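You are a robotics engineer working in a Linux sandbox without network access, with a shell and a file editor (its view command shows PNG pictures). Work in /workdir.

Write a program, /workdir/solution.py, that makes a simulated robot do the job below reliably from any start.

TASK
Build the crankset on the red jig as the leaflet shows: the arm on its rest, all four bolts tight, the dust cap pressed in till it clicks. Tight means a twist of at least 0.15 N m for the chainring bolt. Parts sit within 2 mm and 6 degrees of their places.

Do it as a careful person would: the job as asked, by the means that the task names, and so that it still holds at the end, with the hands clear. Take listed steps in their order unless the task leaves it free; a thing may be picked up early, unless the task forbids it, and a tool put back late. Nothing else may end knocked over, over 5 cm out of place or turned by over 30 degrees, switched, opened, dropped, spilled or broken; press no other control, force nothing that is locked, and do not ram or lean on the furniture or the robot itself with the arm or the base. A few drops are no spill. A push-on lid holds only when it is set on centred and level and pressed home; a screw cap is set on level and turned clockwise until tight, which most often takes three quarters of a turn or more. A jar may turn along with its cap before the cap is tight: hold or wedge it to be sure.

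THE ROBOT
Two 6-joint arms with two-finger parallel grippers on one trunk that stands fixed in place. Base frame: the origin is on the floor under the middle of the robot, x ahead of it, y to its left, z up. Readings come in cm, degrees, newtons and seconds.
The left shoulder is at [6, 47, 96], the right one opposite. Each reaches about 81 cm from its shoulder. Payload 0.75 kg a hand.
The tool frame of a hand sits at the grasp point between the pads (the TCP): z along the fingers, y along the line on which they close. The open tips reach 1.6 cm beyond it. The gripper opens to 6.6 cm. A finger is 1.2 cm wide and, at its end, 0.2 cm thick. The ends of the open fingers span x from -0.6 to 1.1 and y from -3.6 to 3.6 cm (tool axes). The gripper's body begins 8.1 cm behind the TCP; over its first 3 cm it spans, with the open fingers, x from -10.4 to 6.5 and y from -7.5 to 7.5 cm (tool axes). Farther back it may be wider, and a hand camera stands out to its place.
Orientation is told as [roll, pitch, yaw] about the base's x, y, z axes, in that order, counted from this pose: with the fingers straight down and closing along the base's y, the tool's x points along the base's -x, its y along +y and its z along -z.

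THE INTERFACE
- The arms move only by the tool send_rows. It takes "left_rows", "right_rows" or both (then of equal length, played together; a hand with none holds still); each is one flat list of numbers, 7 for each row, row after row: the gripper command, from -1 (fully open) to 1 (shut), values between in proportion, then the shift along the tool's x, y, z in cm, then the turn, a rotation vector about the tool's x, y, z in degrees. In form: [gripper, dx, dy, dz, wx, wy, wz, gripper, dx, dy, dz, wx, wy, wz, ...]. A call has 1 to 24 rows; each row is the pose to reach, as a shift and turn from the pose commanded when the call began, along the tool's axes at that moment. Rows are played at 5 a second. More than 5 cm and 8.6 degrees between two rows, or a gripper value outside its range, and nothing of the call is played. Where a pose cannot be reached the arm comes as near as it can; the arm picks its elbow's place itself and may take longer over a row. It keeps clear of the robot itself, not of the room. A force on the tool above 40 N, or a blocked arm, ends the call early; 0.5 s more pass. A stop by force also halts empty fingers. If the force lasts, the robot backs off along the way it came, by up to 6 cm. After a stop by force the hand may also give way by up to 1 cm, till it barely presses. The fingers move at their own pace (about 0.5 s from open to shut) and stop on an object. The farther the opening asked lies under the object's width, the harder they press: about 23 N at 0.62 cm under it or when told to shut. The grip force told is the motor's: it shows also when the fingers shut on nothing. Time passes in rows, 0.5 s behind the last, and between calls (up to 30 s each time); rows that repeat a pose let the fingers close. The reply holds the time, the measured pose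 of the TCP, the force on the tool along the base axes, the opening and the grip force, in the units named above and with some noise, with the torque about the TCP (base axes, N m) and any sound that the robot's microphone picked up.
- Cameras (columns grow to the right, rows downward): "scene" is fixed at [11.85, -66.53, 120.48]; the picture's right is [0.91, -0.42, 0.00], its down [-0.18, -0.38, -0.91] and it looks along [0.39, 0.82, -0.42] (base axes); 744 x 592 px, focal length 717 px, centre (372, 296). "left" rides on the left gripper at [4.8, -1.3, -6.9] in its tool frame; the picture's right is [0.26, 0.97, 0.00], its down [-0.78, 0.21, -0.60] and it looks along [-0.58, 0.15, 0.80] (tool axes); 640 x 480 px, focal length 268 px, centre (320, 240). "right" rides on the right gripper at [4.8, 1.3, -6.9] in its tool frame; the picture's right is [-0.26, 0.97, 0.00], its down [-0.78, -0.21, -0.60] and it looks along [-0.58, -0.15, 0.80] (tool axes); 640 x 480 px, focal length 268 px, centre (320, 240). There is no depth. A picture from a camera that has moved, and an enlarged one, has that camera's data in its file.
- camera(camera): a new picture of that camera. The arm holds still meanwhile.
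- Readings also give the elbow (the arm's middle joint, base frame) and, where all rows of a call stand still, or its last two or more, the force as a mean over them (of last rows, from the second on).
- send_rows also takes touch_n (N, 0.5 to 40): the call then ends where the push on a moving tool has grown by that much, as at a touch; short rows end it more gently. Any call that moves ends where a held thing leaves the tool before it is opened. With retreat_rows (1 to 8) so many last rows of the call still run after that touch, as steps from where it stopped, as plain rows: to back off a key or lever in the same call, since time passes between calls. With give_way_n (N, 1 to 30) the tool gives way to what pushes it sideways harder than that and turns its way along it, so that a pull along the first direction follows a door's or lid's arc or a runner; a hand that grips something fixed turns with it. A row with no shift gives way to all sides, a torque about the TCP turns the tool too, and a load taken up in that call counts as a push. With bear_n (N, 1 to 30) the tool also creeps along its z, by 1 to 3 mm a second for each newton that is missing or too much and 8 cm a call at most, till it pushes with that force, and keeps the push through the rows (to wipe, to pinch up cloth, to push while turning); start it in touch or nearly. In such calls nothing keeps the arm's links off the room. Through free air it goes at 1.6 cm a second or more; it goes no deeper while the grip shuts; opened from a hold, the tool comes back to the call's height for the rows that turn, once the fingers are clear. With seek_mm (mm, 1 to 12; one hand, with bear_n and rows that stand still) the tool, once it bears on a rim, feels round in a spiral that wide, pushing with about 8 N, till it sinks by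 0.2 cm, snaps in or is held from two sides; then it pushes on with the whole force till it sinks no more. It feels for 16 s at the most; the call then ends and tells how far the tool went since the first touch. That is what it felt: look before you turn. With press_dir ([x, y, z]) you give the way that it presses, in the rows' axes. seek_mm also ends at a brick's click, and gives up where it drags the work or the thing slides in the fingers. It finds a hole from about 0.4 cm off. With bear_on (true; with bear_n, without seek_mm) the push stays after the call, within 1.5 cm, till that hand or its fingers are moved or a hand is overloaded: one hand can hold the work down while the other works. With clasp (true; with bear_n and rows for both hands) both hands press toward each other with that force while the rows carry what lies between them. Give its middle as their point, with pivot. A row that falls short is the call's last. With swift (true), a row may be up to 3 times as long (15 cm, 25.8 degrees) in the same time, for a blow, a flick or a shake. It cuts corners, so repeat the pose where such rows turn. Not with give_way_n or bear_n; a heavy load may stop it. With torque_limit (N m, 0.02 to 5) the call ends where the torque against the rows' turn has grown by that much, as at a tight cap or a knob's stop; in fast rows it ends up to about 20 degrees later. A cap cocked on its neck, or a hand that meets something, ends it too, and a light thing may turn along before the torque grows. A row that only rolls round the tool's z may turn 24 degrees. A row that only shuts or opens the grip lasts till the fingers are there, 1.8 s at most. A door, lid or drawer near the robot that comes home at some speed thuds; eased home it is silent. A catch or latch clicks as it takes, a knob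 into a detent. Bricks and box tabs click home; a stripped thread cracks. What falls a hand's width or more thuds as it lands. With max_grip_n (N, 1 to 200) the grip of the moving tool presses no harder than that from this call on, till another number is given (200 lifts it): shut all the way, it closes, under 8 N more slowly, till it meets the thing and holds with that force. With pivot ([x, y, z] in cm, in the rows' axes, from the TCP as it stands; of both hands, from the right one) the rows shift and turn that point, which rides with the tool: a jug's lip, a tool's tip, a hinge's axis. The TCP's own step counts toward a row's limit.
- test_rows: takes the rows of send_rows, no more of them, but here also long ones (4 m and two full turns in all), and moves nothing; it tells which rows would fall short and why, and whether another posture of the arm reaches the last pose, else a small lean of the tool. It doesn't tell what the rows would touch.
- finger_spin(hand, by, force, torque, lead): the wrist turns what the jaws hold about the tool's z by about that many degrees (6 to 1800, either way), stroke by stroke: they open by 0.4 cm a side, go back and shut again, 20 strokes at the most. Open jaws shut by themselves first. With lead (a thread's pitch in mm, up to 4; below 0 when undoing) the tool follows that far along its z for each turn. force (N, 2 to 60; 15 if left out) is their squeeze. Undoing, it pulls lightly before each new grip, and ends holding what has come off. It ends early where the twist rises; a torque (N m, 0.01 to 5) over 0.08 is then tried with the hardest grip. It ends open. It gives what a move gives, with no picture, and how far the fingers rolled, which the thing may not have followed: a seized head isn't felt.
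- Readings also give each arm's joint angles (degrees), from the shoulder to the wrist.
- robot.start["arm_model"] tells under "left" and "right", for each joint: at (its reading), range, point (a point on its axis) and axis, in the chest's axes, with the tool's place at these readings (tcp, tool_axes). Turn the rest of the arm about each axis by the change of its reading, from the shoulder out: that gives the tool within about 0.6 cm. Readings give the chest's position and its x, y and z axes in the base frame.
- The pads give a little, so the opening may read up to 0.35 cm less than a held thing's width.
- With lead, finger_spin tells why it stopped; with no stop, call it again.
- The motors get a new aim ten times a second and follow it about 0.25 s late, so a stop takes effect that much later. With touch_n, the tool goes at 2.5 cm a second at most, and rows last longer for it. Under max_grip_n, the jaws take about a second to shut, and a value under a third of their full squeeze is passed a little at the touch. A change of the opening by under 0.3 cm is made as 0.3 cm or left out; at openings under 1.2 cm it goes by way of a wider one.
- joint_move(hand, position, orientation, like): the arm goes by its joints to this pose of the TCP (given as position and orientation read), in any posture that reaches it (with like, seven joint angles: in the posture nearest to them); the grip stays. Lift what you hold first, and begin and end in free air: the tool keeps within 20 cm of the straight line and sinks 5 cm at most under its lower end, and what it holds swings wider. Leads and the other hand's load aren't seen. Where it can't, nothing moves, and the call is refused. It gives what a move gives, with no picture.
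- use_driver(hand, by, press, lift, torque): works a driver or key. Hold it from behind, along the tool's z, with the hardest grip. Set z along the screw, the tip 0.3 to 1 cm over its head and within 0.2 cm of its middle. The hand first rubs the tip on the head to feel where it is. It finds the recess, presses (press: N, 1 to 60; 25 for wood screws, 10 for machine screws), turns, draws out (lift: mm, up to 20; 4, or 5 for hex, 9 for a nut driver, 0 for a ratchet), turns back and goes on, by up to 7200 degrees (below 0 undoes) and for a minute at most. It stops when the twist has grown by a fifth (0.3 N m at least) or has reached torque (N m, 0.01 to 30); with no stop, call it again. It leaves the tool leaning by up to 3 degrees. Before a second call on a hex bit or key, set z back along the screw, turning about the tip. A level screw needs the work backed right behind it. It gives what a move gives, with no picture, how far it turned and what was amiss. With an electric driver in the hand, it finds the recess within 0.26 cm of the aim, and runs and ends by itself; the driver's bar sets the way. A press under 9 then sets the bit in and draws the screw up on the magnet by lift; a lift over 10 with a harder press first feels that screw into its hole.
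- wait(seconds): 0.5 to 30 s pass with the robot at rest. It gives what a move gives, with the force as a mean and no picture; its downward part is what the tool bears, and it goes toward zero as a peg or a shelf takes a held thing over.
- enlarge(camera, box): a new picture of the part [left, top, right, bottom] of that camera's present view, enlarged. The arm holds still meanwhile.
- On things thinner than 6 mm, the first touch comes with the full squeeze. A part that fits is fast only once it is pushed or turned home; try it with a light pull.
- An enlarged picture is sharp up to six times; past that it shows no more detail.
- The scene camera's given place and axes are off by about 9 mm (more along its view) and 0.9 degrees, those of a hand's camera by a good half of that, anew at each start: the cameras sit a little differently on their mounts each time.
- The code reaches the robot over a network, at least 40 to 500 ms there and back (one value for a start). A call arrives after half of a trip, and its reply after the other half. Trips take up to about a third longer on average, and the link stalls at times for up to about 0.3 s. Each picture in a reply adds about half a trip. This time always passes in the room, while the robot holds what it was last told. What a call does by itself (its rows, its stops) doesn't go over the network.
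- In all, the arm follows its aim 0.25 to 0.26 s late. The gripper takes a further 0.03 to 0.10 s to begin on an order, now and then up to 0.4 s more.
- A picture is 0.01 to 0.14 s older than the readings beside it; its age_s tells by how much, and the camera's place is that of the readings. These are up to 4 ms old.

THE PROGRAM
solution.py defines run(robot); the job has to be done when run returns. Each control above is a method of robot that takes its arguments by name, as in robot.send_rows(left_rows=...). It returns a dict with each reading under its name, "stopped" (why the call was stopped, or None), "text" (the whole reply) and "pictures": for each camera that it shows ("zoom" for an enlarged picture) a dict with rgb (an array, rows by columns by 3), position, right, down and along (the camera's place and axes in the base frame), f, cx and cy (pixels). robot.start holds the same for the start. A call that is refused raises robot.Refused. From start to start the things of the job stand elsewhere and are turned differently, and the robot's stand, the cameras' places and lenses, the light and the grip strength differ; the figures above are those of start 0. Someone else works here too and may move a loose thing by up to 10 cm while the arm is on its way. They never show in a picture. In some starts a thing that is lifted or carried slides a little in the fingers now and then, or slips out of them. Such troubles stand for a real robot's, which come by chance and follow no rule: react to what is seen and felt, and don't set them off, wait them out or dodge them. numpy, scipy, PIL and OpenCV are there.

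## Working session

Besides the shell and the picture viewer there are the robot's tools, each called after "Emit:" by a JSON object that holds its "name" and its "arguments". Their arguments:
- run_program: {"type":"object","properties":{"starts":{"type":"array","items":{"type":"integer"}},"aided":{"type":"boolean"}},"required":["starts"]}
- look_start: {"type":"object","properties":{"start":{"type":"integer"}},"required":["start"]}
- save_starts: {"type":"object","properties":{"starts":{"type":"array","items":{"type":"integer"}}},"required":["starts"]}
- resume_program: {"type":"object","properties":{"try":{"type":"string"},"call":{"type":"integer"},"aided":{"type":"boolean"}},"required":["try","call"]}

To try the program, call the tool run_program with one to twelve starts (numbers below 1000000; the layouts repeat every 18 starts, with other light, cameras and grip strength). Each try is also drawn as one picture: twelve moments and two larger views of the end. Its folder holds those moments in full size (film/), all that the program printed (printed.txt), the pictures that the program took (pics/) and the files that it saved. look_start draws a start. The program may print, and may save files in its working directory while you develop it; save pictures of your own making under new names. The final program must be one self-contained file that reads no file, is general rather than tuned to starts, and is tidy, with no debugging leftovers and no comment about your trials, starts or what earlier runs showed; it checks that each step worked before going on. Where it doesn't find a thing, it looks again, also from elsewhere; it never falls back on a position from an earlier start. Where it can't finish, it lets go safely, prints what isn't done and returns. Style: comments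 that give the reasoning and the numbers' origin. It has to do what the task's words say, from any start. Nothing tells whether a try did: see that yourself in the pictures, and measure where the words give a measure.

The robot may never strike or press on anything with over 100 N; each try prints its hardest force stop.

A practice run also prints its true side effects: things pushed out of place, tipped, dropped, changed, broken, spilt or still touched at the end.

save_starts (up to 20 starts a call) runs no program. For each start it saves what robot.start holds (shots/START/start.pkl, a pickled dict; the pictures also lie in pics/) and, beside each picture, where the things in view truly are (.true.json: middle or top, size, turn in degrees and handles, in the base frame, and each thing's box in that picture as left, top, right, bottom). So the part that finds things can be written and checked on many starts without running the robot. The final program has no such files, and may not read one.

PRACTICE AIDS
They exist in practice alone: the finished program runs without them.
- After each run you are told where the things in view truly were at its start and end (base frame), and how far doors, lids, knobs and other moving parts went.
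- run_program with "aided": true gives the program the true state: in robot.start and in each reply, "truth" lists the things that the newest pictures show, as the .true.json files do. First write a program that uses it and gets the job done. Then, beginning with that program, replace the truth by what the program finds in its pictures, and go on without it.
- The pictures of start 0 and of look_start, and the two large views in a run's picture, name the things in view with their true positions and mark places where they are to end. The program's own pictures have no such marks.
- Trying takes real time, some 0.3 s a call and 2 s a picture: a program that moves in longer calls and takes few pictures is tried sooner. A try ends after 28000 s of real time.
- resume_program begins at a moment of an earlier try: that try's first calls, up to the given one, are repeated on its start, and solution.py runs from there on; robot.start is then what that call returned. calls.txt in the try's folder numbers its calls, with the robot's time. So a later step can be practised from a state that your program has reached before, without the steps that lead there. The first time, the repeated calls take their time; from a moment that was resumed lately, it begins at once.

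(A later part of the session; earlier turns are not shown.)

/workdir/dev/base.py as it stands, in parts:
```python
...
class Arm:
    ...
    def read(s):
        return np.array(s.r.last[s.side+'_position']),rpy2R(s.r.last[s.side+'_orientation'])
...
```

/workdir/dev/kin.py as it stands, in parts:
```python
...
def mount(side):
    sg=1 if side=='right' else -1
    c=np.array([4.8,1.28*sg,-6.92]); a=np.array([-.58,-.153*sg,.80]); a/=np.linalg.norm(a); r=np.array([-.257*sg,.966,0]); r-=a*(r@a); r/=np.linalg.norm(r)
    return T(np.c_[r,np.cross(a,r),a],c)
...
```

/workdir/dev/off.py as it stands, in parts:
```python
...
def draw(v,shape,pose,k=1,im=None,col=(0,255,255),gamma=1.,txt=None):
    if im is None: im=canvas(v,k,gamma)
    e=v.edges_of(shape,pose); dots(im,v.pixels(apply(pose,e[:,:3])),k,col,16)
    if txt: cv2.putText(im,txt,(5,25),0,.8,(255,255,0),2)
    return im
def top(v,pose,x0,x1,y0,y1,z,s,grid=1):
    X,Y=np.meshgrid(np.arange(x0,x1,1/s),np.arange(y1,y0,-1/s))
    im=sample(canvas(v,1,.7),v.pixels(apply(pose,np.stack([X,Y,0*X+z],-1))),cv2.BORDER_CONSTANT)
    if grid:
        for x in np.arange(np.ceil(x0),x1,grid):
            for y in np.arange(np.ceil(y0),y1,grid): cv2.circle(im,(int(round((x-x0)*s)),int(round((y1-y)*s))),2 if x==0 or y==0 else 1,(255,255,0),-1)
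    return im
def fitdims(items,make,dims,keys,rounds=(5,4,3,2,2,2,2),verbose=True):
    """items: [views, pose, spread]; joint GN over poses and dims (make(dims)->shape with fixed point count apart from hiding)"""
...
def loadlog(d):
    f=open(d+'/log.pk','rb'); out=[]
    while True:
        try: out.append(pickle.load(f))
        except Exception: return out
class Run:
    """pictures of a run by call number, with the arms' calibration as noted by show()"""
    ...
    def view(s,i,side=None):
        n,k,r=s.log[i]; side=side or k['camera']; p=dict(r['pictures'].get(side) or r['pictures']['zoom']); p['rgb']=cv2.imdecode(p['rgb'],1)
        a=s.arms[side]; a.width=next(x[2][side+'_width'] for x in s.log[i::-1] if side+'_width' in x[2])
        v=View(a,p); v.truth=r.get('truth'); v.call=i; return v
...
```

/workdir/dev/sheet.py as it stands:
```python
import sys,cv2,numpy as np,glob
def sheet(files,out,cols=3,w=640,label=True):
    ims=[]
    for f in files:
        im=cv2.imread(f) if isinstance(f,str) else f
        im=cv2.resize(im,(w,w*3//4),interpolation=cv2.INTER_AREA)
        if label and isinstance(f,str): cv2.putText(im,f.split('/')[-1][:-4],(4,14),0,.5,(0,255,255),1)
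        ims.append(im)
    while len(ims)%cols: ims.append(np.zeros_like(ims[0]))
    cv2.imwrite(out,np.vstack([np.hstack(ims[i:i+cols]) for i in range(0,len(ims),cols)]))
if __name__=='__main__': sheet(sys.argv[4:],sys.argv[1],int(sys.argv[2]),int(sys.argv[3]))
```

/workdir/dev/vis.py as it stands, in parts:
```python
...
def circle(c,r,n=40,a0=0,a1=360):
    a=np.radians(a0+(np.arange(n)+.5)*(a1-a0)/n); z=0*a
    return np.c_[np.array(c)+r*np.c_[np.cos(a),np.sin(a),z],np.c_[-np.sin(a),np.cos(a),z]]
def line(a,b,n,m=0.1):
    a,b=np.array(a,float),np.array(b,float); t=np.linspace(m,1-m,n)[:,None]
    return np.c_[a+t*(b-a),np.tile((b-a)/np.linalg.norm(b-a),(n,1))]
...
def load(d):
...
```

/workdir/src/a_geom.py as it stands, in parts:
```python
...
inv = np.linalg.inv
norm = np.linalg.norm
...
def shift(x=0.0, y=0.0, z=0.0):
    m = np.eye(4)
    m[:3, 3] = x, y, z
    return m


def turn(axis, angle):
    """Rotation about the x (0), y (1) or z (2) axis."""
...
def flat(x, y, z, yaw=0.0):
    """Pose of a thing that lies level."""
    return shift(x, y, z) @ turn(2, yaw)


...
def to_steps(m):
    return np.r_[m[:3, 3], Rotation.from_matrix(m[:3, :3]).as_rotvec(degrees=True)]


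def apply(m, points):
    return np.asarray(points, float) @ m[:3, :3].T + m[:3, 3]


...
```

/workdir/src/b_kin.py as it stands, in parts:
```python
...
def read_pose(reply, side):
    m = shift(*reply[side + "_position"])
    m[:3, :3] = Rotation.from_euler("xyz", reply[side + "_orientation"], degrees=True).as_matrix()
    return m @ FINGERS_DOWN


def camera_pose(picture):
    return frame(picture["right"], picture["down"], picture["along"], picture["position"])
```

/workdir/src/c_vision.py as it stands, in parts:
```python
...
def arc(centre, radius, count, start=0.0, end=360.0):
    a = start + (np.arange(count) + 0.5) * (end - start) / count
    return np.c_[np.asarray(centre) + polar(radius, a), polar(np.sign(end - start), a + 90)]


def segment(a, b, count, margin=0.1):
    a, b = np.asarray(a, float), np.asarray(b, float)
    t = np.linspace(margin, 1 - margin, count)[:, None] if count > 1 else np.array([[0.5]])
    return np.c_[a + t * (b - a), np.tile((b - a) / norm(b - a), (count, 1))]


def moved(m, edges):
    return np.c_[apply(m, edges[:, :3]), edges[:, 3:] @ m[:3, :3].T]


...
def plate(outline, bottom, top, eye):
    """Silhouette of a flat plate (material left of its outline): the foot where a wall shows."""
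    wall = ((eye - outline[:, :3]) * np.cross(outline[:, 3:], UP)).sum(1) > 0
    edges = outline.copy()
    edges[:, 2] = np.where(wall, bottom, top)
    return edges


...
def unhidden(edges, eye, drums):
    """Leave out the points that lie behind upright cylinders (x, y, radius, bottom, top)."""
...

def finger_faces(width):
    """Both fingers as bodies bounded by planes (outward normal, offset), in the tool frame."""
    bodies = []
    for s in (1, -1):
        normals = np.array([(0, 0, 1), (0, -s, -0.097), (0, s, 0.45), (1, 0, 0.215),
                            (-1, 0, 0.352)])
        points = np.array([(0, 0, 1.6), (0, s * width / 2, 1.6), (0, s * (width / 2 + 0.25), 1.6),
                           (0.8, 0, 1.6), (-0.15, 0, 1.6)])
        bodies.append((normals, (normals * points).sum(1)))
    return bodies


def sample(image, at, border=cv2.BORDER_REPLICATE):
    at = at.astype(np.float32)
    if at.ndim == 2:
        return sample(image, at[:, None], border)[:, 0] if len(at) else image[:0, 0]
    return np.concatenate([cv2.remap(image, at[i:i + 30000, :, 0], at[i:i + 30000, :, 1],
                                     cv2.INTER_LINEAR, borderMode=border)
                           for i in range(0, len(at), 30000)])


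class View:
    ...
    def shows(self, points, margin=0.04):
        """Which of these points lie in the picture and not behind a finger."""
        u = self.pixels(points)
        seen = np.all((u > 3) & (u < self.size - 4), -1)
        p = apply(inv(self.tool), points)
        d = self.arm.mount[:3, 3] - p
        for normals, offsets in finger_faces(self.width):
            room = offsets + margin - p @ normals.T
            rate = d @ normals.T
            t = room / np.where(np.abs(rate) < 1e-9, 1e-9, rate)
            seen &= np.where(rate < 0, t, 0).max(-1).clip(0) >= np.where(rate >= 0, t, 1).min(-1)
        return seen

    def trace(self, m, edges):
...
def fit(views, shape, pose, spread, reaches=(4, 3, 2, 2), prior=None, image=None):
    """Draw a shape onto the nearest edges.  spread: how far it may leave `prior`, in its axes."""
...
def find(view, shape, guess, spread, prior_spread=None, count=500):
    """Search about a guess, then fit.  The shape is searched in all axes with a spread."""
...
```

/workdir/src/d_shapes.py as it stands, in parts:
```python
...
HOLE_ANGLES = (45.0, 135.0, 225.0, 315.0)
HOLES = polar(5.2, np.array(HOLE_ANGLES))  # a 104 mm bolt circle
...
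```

View /tmp/a.png

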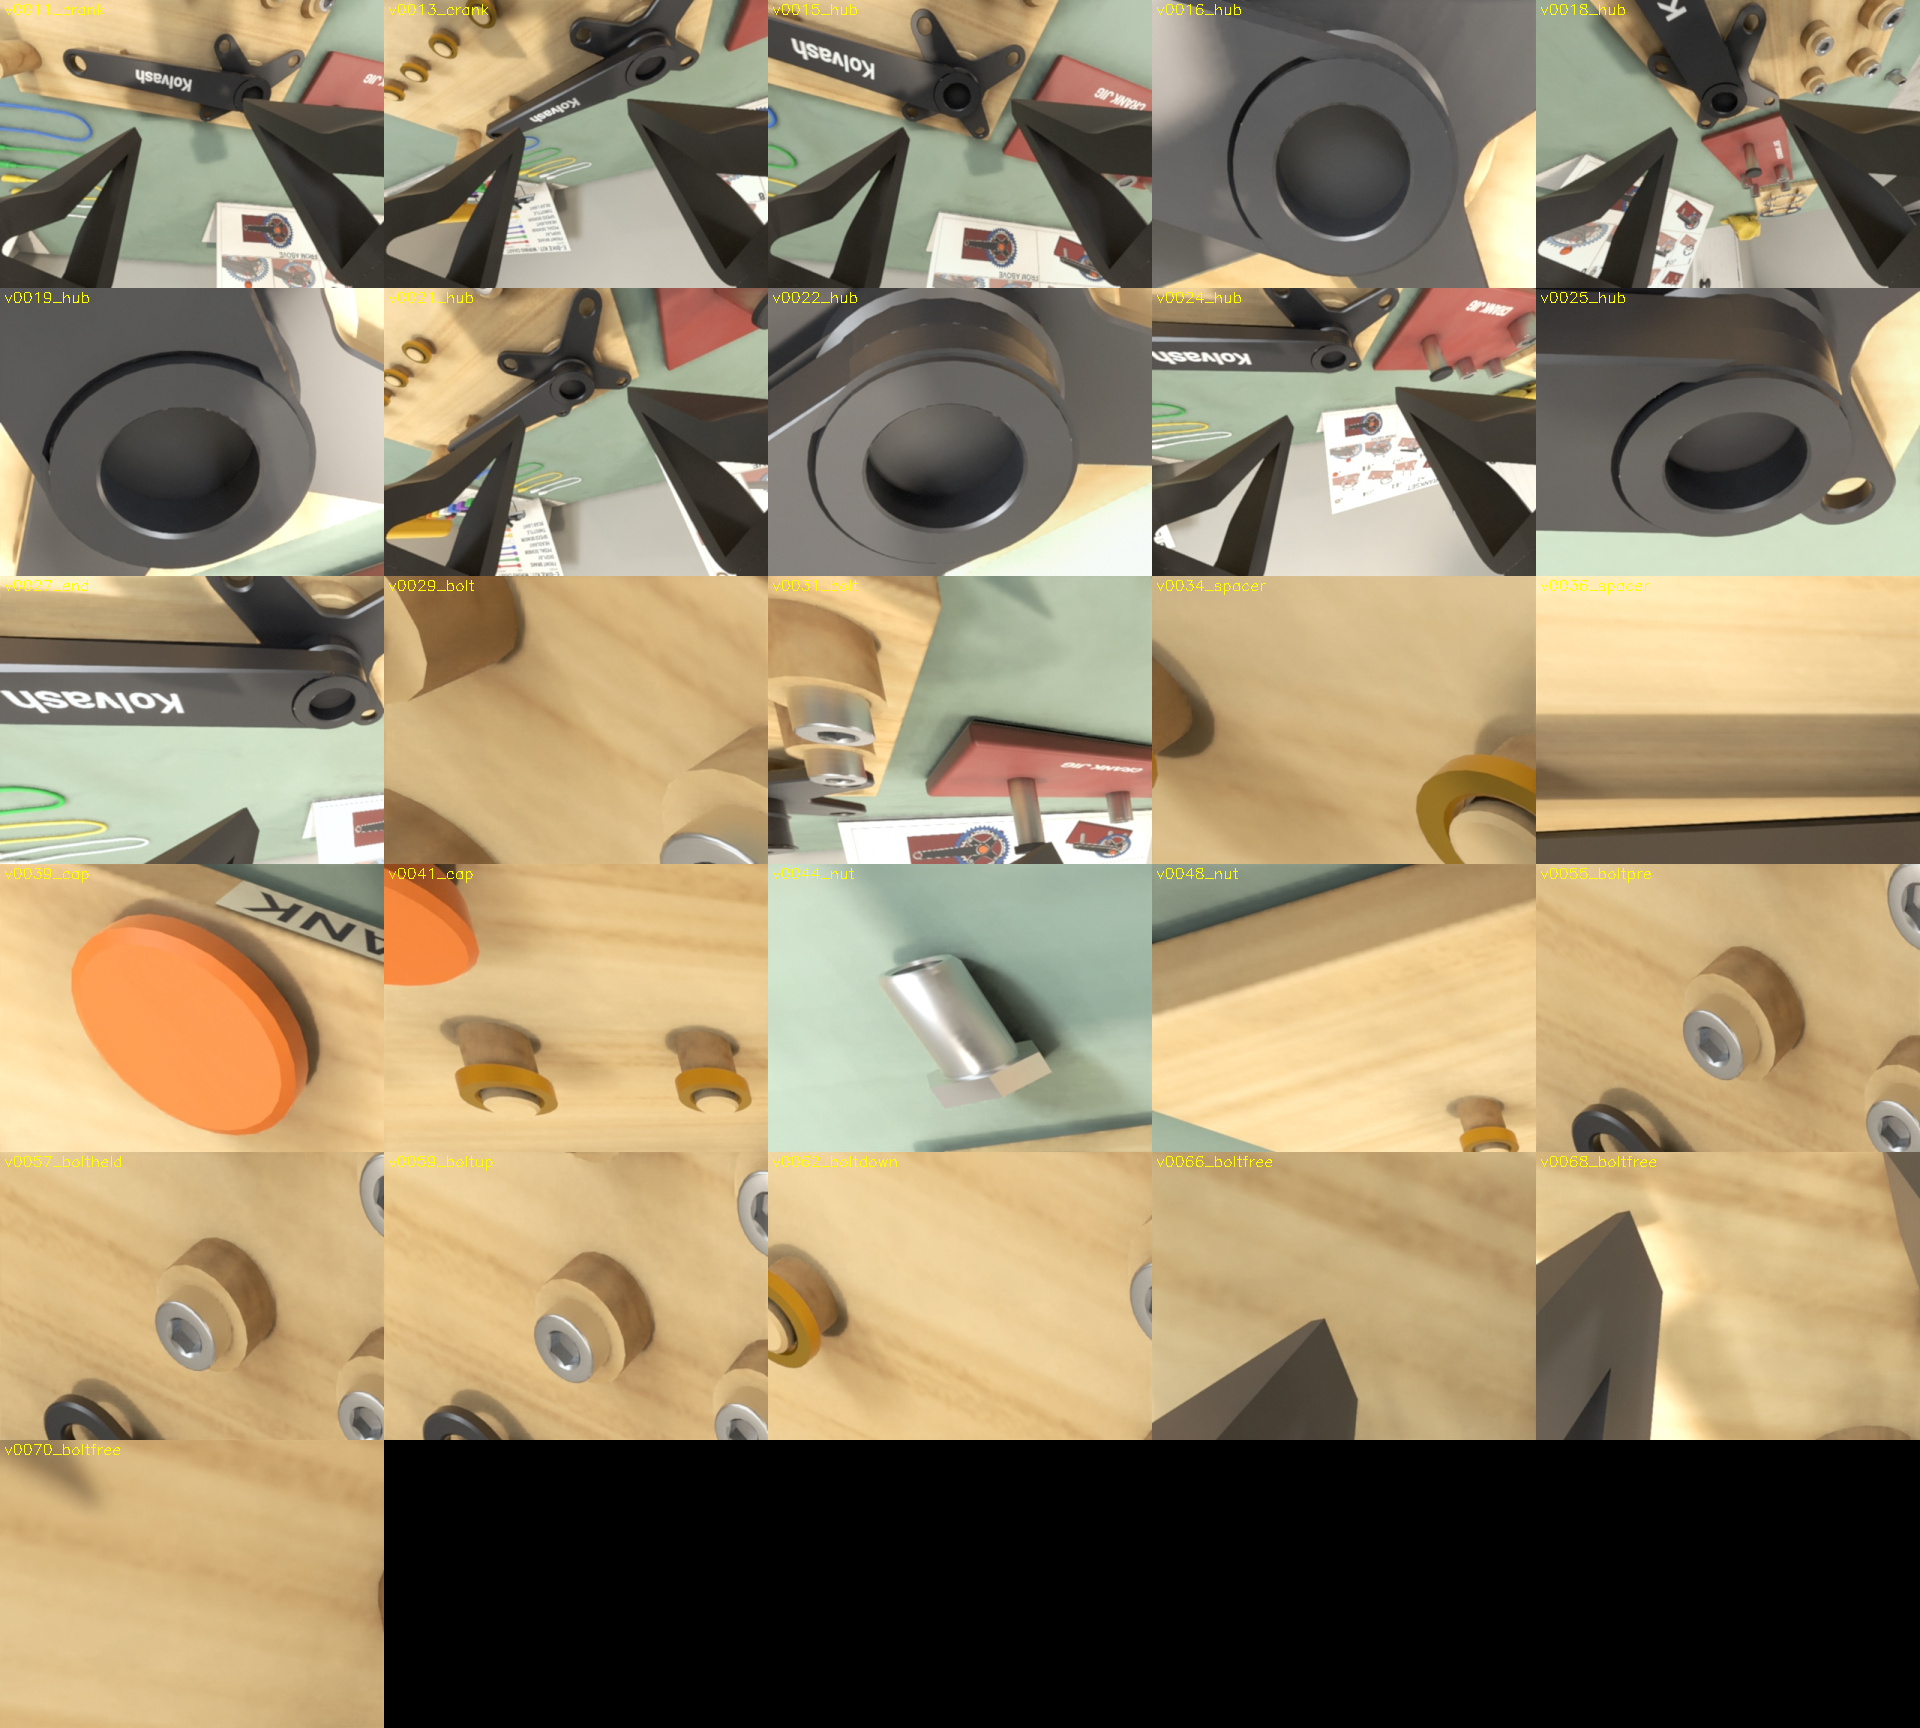

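```bash
cd /workdir
cat > /tmp/t.py <<'E'
exec(open('dev/off.py').read())
S=pickle.load(open('shots/0/start.pkl','rb'))
print([(j['range']) for j in S['arm_model']['left']['joints']] if 'joints' in S['arm_model']['left'] else S['arm_model']['left'])
print([(j['range']) for j in S['arm_model']['right']['joints']] if 'joints' in S['arm_model']['right'] else 0)
def box(x0,x1,y0,y1,z0,z1):
    P=np.array([[x,y,z] for x in(x0,x1) for y in(y0,y1) for z in(z0,z1)]); return [(P[i],P[j]) for i in range(8) for j in range(i) if bin(i^j).count('1')==1]
ims=[]
for k in (0,3,10):
    S=pickle.load(open(f'shots/{k}/start.pkl','rb')); p=S['pictures']['scene']; C=camera_pose(p); K=3
    im=cv2.resize((255*(p['rgb'][...,::-1]/255.)**.5).astype('u1'),None,fx=K,fy=K,interpolation=cv2.INTER_CUBIC)
    T=read_pose(S,'right')
    def px(P):
        c=apply(inv(C)@T,P); return (np.array([p['cx'],p['cy']])+p['f']*c[:2]/c[2])*K
    for a,b in box(-10.4,6.5,-7.5,7.5,-11.1,-8.1): cv2.line(im,tuple(px(a).astype(int)),tuple(px(b).astype(int)),(0,255,255),1)
    for x in range(-14,10,2):
        for z in range(-20,3,2): cv2.circle(im,tuple(px((x,0,z)).astype(int)),2,(255,255,0) if x and z else (0,0,255),-1)
    c=px((-2,0,-8)).astype(int); im=cv2.copyMakeBorder(im,500,500,500,500,0); ims.append(im[c[1]+500-380:c[1]+500+380,c[0]+500-330:c[0]+500+330]); print(T[:3,3])
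cv2.imwrite('/tmp/a.png',np.hstack(ims))
E
rm -f /tmp/a.png; python3 /tmp/t.py
```

```text
{'at': [50.39, 8.23, 0.0, 75.55, 0.03, 97.18, 50.21], 'range': [[-175.0, 175.0], [-104.0, 70.0], [0.0, 0.0], [2.0, 178.0], [-175.0, 175.0], [-105.0, 126.0], [-175.0, 175.0]], 'point': [[6.0, 47.0, -4.8], [6.0, 47.0, 0.0], [6.0, 47.0, 0.0], [12.5, 39.15, 28.84], [25.17, 23.84, 31.01], [31.51, 16.18, 32.09], [31.4, 16.31, 21.62]], 'axis': [[0.0, 0.0, -1.0], [0.7704, 0.6376, 0.0], [0.0, 0.0, 0.0], [0.7704, 0.6376, 0.0], [-0.6338, 0.7658, -0.1084], [0.7704, 0.6376, -0.0005], [0.011, -0.0125, 0.9999]], 'slides': [False, False, False, False, False, False, False], 'tcp': [31.3, 16.43, 12.12], 'tool_axes': [[-0.9999, 0.0022, 0.0103], [0.0023, 0.9999, 0.0125], [-0.0102, 0.0125, -0.9999]]}
0
[ 32.74 -13.09 105.21]
[ 33.08 -12.27 105.24]
[ 41.01 -32.59 100.45]
```

View /tmp/a.png

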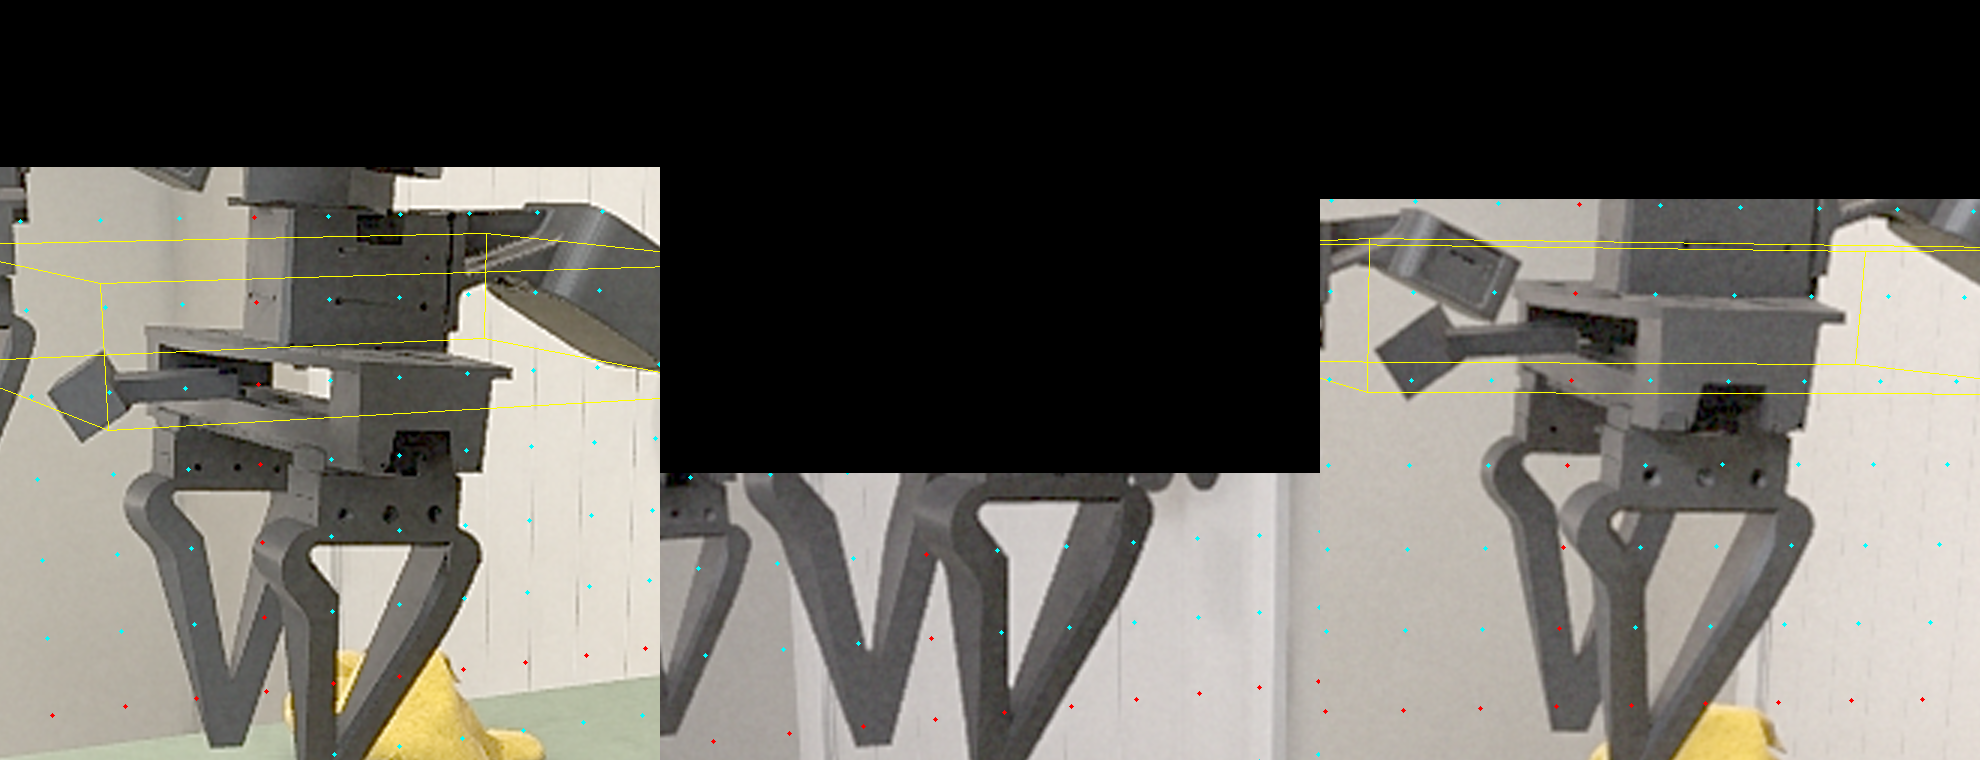

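```bash
cd /workdir && cat > /tmp/t.py <<'E'
exec(open('dev/off.py').read())
import json,collections
c=collections.Counter()
for f in glob.glob('shots/*/pics/*.true.json'):
    for t in json.load(open(f))['things']: c[t['name']]+=1
print(c)
for k in (6,12):
    for n,kk,r in loadlog(f'runs/011_start{k}'):
        for t in r.get('truth',[]):
            if t['name'] not in c: c[t['name']]=1; print(t)
ims=[]
for k in (7,8,12,2):
    ims.append(cv2.imread(f'shots/{k}/pics/000_scene.png'))
cv2.imwrite('/tmp/a.png',np.vstack([np.hstack(ims[:2]),np.hstack(ims[2:])]))
E
rm -f /tmp/a.png; python3 /tmp/t.py
```

```text
Counter({'chainring spacer': 432, 'chainring bolt': 432, 'sleeve nut': 429, 'small chainring': 108, 'large chainring': 108, 'crank': 108, 'dust cap': 108, 'crank board': 3})
```

View /tmp/a.png

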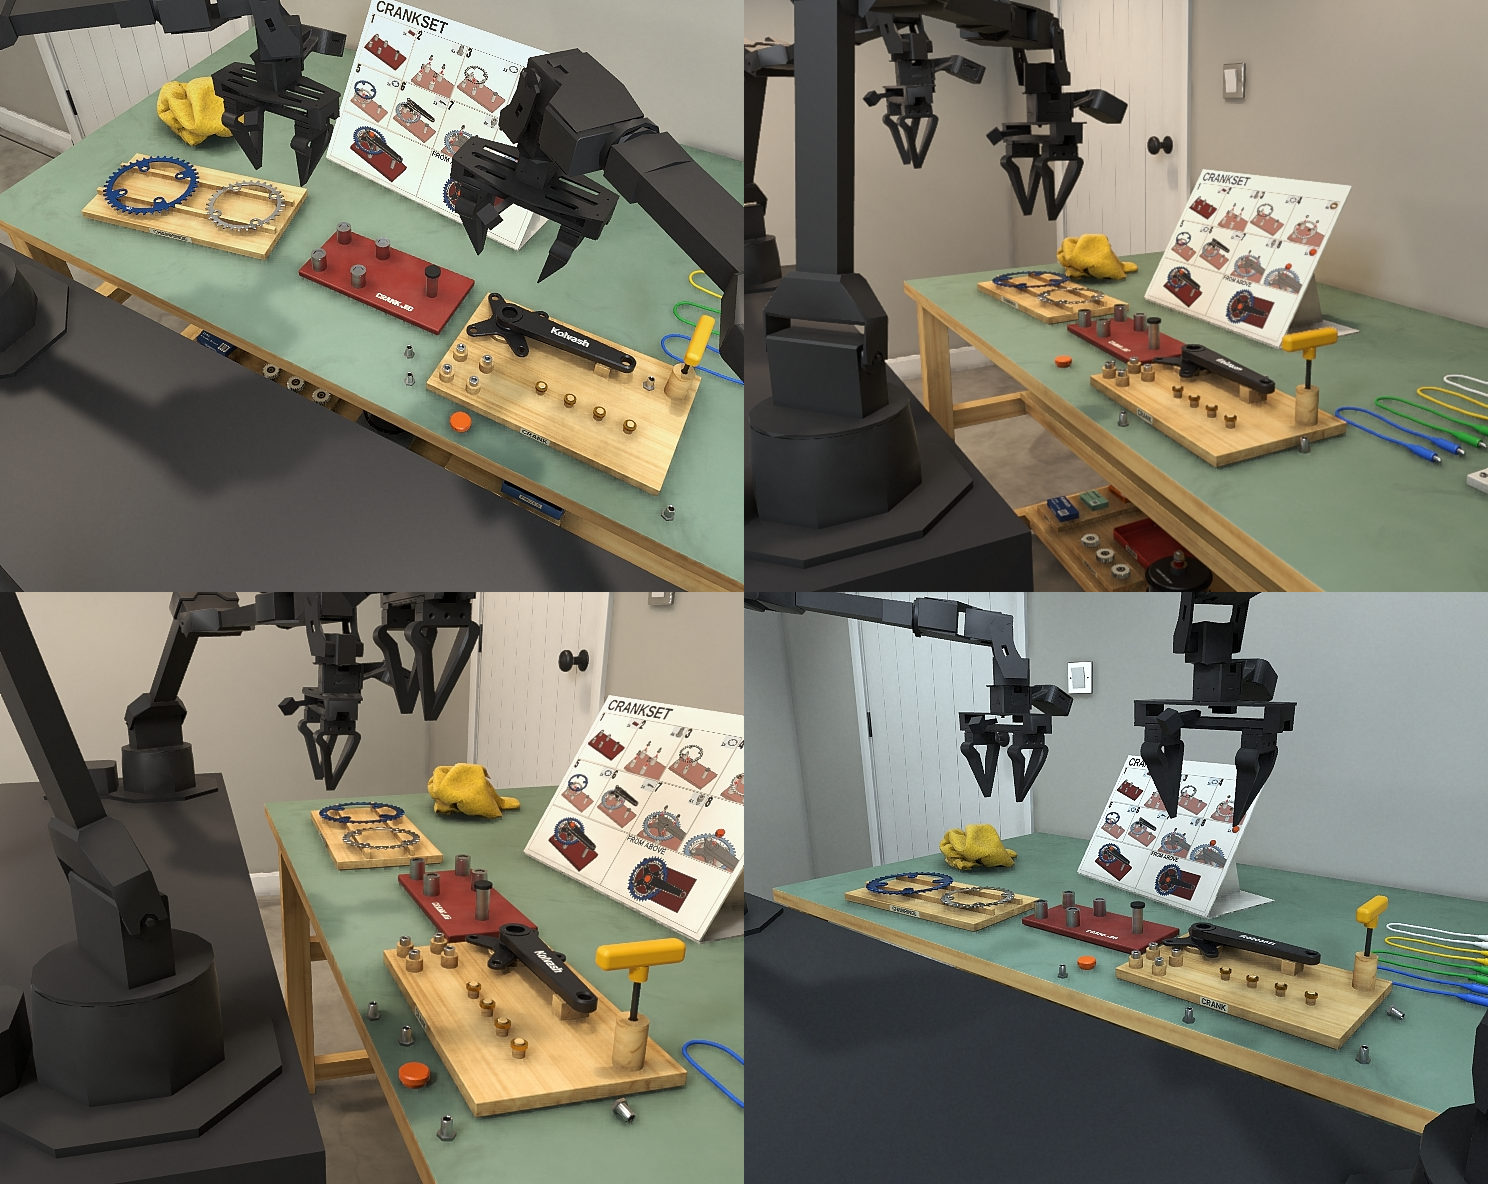

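```bash
cd /workdir && cat >> dev/off.py <<'E'
import json
def layout(k):
    T=json.load(open(f'/workdir/shots/{k}/pics/000_scene.true.json'))['things']
    b=np.array([t['centre'] for t in T if t['name']=='chainring bolt']); s=np.array([t['centre'] for t in T if t['name']=='chainring spacer']); c=[t for t in T if t['name']=='crank'][0]
    d=s[np.argmin(s[:,1])]-s[np.argmax(s[:,1])]; yaw=np.degrees(np.arctan2(d[1],d[0]))
    B=flat(*b.mean(0)[:2],74,yaw)@shift(12.1,5.7); return T,B
JIGS={0:(58.2,27),1:(52.8,21.5),2:(57.7,27.8),3:(53.6,22.5),4:(53,12),5:(47.1,27.6),6:(49.6,6),7:(47.3,15.5),8:(63,11.4),9:(49.6,11.7),10:(53.3,6.5),11:(48.6,16.8),12:(48.2,5),13:(49.4,17.2),14:(58.8,20.8),15:(59.2,21.8),16:(49.1,13.2),17:(57.5,21.3)}
E
cat > /tmp/t.py <<'E'
exec(open('dev/off.py').read())
from scipy.optimize import least_squares
def box(x0,x1,y0,y1,z0,z1):
    P=np.array([[x,y,z] for x in(x0,x1) for y in(y0,y1) for z in(z0,z1)]); return [(P[i],P[j]) for i in range(8) for j in range(i) if bin(i^j).count('1')==1]
ims=[]
for k in (7,8,12,2):
    S=pickle.load(open(f'shots/{k}/start.pkl','rb')); p=S['pictures']['scene']; C=camera_pose(p); T,B=layout(k); J=flat(*JIGS[k],74,-90)
    im=np.ascontiguousarray(p['rgb'][...,::-1])
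    def px(P):
        c=apply(inv(C),P); return (np.array([p['cx'],p['cy']])+p['f']*c[:2]/c[2])
    s=[t for t in T if t['name'] in('chainring spacer','chainring bolt')]
    def line(M,a,b,col=(255,0,255)): cv2.line(im,tuple(px(apply(M,a)).astype(int)),tuple(px(apply(M,b)).astype(int)),col,1)
    for a,b in box(12,14,1,10,11.5,13.5)+box(11.6,14.4,4.1,6.9,1.7,6)+box(-16,16,-10,10,1.7,1.7): line(B,a,b)
    for a,b in box(-6.2,19,-6.2,6.2,1.2,1.2): line(J,a,b)
    for x in (-10,20):
        line(J,(x,15,0),(x,25,24),(255,255,0))
    line(J,(-10,15,0),(20,15,0),(255,255,0)); line(J,(-10,25,24),(20,25,24),(255,255,0))
    ims.append(im)
cv2.imwrite('/tmp/a.png',np.vstack([np.hstack(ims[:2]),np.hstack(ims[2:])]))
R=Run('011_start6'); B=[n for n in R.notes if n[0]=='B'][0][1]
ims=[top(R.view(c),B,-17,10,-2,11,z,50) for c,z in((11,5.0),(15,3.1),(11,3.1))]
cv2.imwrite('/tmp/b.png',np.vstack(ims))
E
rm -f /tmp/a.png /tmp/b.png; python3 /tmp/t.py
```

```text
(no output)
```

View /tmp/a.png

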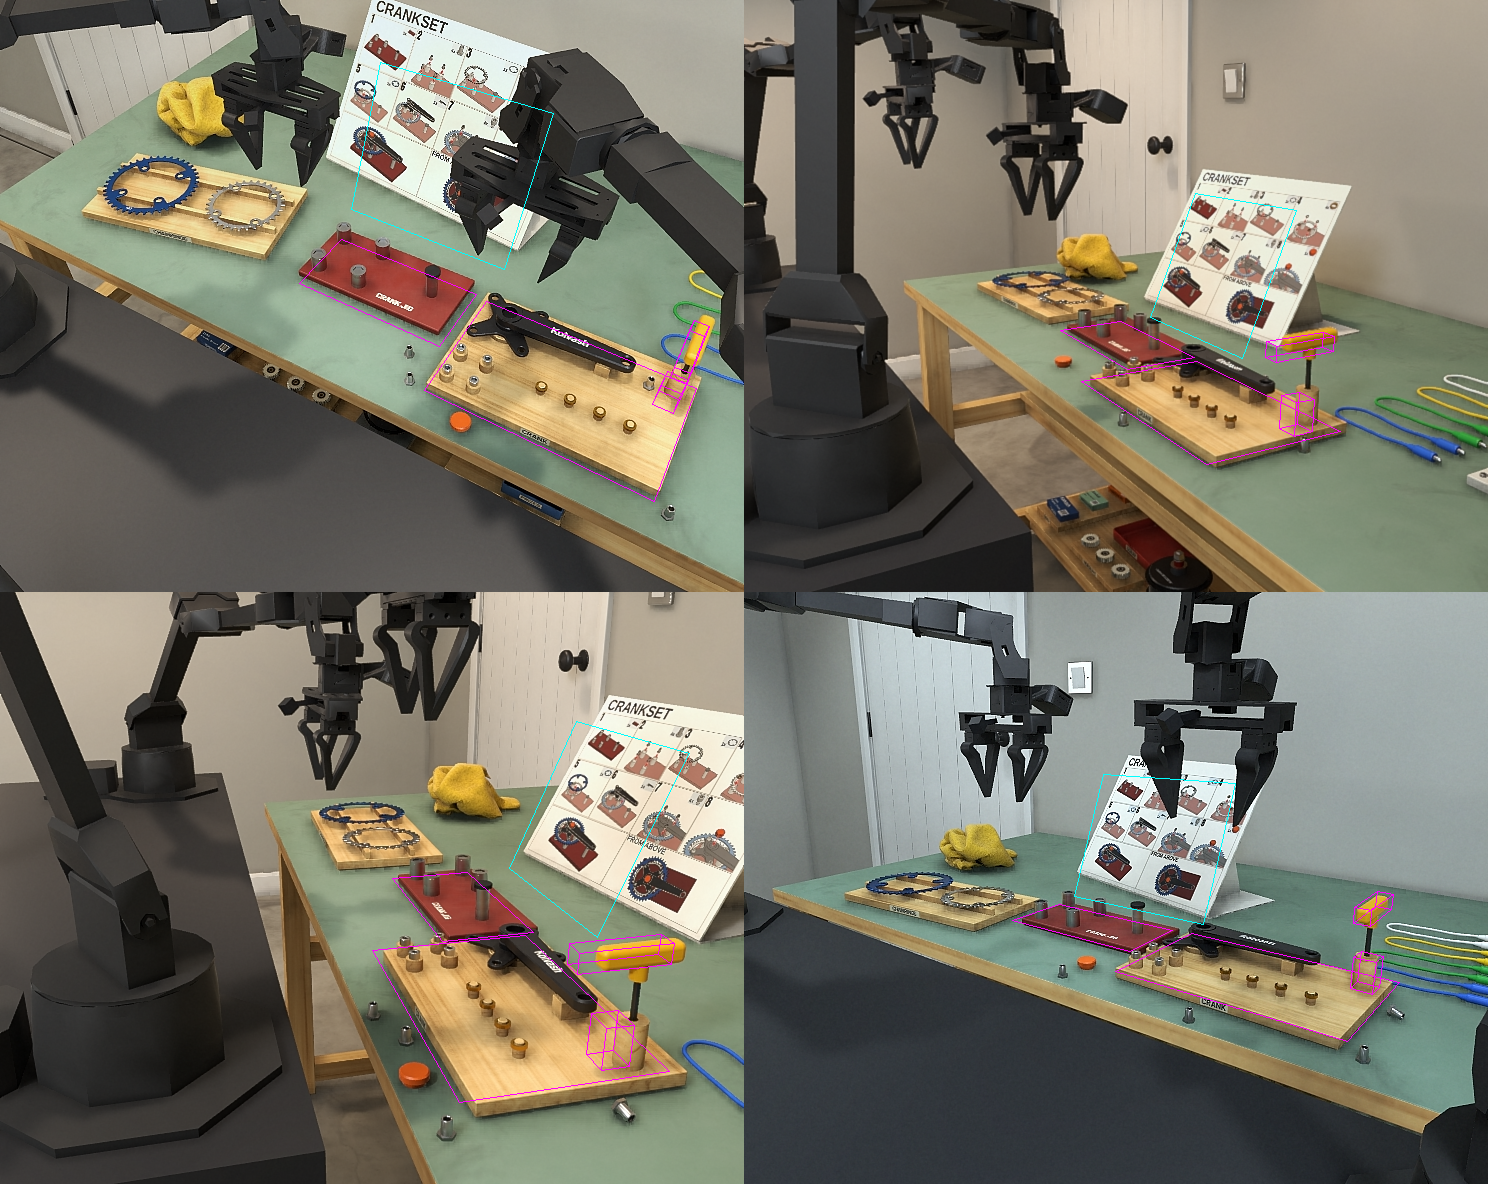

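View /tmp/b.png

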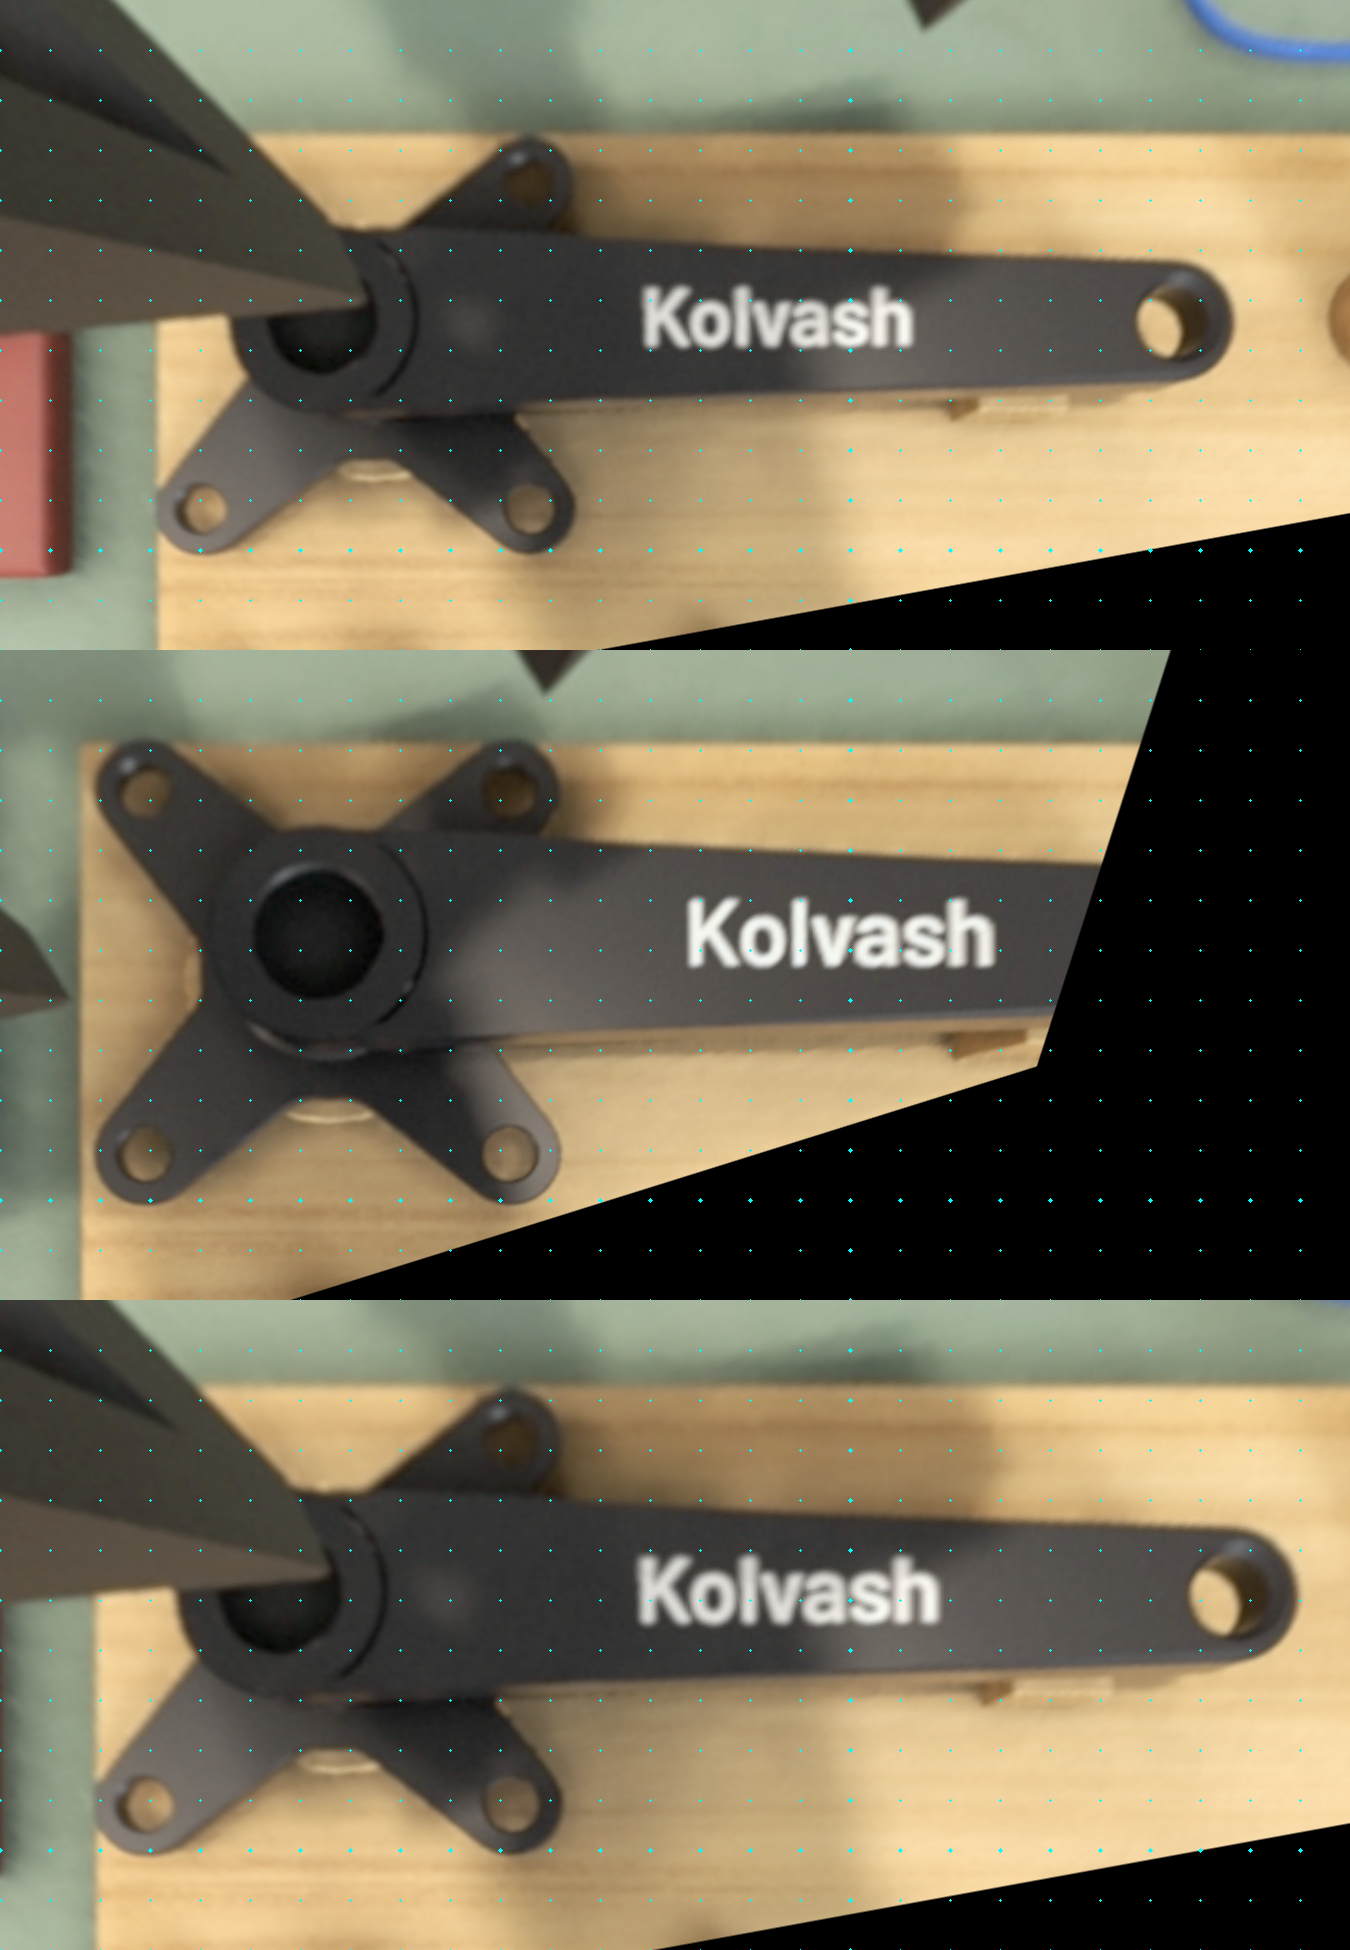

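```bash
cd /workdir && python3 - <<'E'
s=open('src/c_vision.py').read()
a=s.index('def finger_faces'); b=s.index('def sample')
s=s[:a]+'''def behind(points, eye, body, margin=0.0):
    """Which points a convex body hides.  A body: outward normals, and a point on each face."""
    normals, anchors = (np.array(part, float) for part in body)
    room = (normals * anchors).sum(1) + margin - points @ normals.T
    rate = (eye - points) @ normals.T
    t = room / np.where(np.abs(rate) < 1e-9, 1e-9, rate)
    return np.where(rate < 0, t, 0).max(-1).clip(0) < np.where(rate >= 0, t, 1).min(-1)


def finger_bodies(width):
    return [([(0, 0, 1), (0, -s, -0.097), (0, s, 0.45), (1, 0, 0.215), (-1, 0, 0.352)],
             [(0, 0, 1.6), (0, s * width / 2, 1.6), (0, s * (width / 2 + 0.25), 1.6),
              (0.8, 0, 1.6), (-0.15, 0, 1.6)]) for s in (1, -1)]


'''+s[b:]
a=s.index("        p = apply(inv(self.tool), points)\n"); b=s.index("        return seen\n")
s=s[:a]+'''        for body in finger_bodies(self.width):
            seen &= ~behind(apply(inv(self.tool), points), self.arm.mount[:3, 3], body, margin)
'''+s[b:]
open('src/c_vision.py','w').write(s)
E
cat > /tmp/t.py <<'E'
exec(open('dev/off.py').read())
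def make(d,eye,hide):
    sp=[]
    for hole,a in zip(HOLES,HOLE_ANGLES):
        m=turn(2,a); t=np.radians(d['ta']); 
        p=np.array([5.2+d['rl']*np.sin(t),d['rl']*np.cos(t),0]); q=p+2.6*np.array([-np.cos(t),np.sin(t),0]); F=np.array([1,-1,1])
        sp+=[moved(m,np.vstack([segment(q*F,p*F,7),arc((5.2,0,0),d['rl'],10,-80,80),segment(p,q,7)]))]
    sp=np.vstack([plate(np.vstack(sp),d['s0'],d['ts'],eye)]+[plate(arc(h,d['rh'],14,360,0),0,d['th'],eye) for h in HOLES])
    arm=np.vstack([segment((2,-d['w0'],0),(17,-d['re'],0),26,.02),arc((d['L'],0,0),d['re'],10,-85,85),segment((17,d['re'],0),(2,d['w0'],0),26,.02)])
    arm=plate(arm,d['a0'],d['a1'],eye); ped=plate(arc((d['L'],0,0),d['rp'],14,360,0),d['a0'],d['a1'],eye)
    hub=np.vstack([arc((0,0,d['H']),d['rb'],30),arc((0,0,d['H']),d['ri'],30)])
    if hide:
        body=([(0,0,1),(0,0,-1),(-1,0,0),(1,0,0),(.04,1,0),(.04,-1,0)],[(0,0,2.6),(0,0,1.1),(0,0,0),(18,0,0),(0,1.9,0),(0,-1.9,0)])
        sp=unhidden(sp[~behind(sp[:,:3],eye,body,.1)],eye,[(0,0,2.0,.6,2.7)]); sp=sp[(sp[:,2]>.3)|(norm(sp[:,None,:2]-HOLES[:,:2],axis=2).min(1)>.8)]; ped=ped[ped[:,2]>2]
    return np.vstack([sp,arm,ped,hub])
dims=dict(ta=8,rl=1.0,s0=0.02,ts=.55,th=.6,rh=.53,w0=1.82,re=1.2,L=17,a0=1.15,a1=2.4,rp=.7,H=2.7,rb=1.87,ri=1.17)
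items=[]; sh=lambda e:make(dims,e,True)
for run in('011_start6','011_start12'):
    R=Run(run); B=[n for n in R.notes if n[0]=='B'][0][1]; C=B@shift(-10.45,4.6,2.5)
    for n in R.shows:
        if n[1] in('crank','hub','end'):
            v=R.view(n[2]); r=next(x[2] for x in R.log[n[2]::-1] if 'right_joint angles' in x[2])
            if r['right_joint angles'][5]<5 or r['stopped']: continue
            if v.f>400:
                items[-1][0].append(v); continue
            f=find(v,sh,C,[.2,.2,.1,.3,.3,.5]); items.append([[v],f.pose,[.5,.5,.5,1,1,1]]); print(run,n[2],round(f.share,2),to_steps(inv(B)@f.pose))
fitdims(items,make,dims,[k for k in dims if k not in('s0',)])
ims=[]
for it in items:
    f=fit(it[0],sh,it[1],[.1,.1,.1,1,1,1]); print(round(f.share,2),end=' ')
    for v in it[0]: ims.append(draw(v,sh,f.pose,gamma=.6))
cv2.imwrite('/tmp/a.png',np.vstack([np.hstack(ims[:3]),np.hstack(ims[3:6]),np.hstack(ims[6:9])]))
E
rm -f /tmp/a.png; python3 /tmp/t.py
```

```text
011_start6 11 0.64 [-10.47   4.6    2.48  -0.13   0.     0.04]
011_start6 13 0.46 [-10.51   4.64   2.39  -0.26  -0.52   0.17]
011_start6 15 0.59 [-10.46   4.61   2.47  -0.27   0.12   0.12]
011_start6 18 0.59 [-10.45   4.71   2.46  -0.21   0.07  -0.11]
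011_start6 21 0.53 [-10.46   4.6    2.37  -0.1   -0.35   0.31]
011_start12 11 0.71 [-10.39   4.57   2.52  -0.17  -0.03   0.13]
011_start12 13 0.48 [-10.45   4.64   2.42  -0.22  -0.41   0.02]
011_start12 15 0.62 [-10.38   4.56   2.5   -0.27   0.23   0.26]
011_start12 18 0.67 [-10.36   4.69   2.54  -0.16   0.15   0.02]
011_start12 21 0.58 [-10.44   4.55   2.48  -0.    -0.34   0.34]
011_start12 24 0.53 [-10.41   4.73   2.44  -0.13  -0.54   0.18]
{'ta': '7.276(0.080)', 'rl': '1.016(0.004)', 'ts': '0.507(0.014)', 'th': '0.495(0.016)', 'rh': '0.529(0.006)', 'w0': '1.790(0.008)', 're': '1.141(0.010)', 'L': '17.019(0.037)', 'a0': '1.233(0.015)', 'a1': '2.568(0.015)', 'rp': '0.773(0.019)', 'H': '2.704(0.010)', 'rb': '1.868(0.002)', 'ri': '1.145(0.001)'}
0.72 0.69 0.58 0.62 0.51 0.81 0.74 0.63 0.66 0.64 0.55 
```

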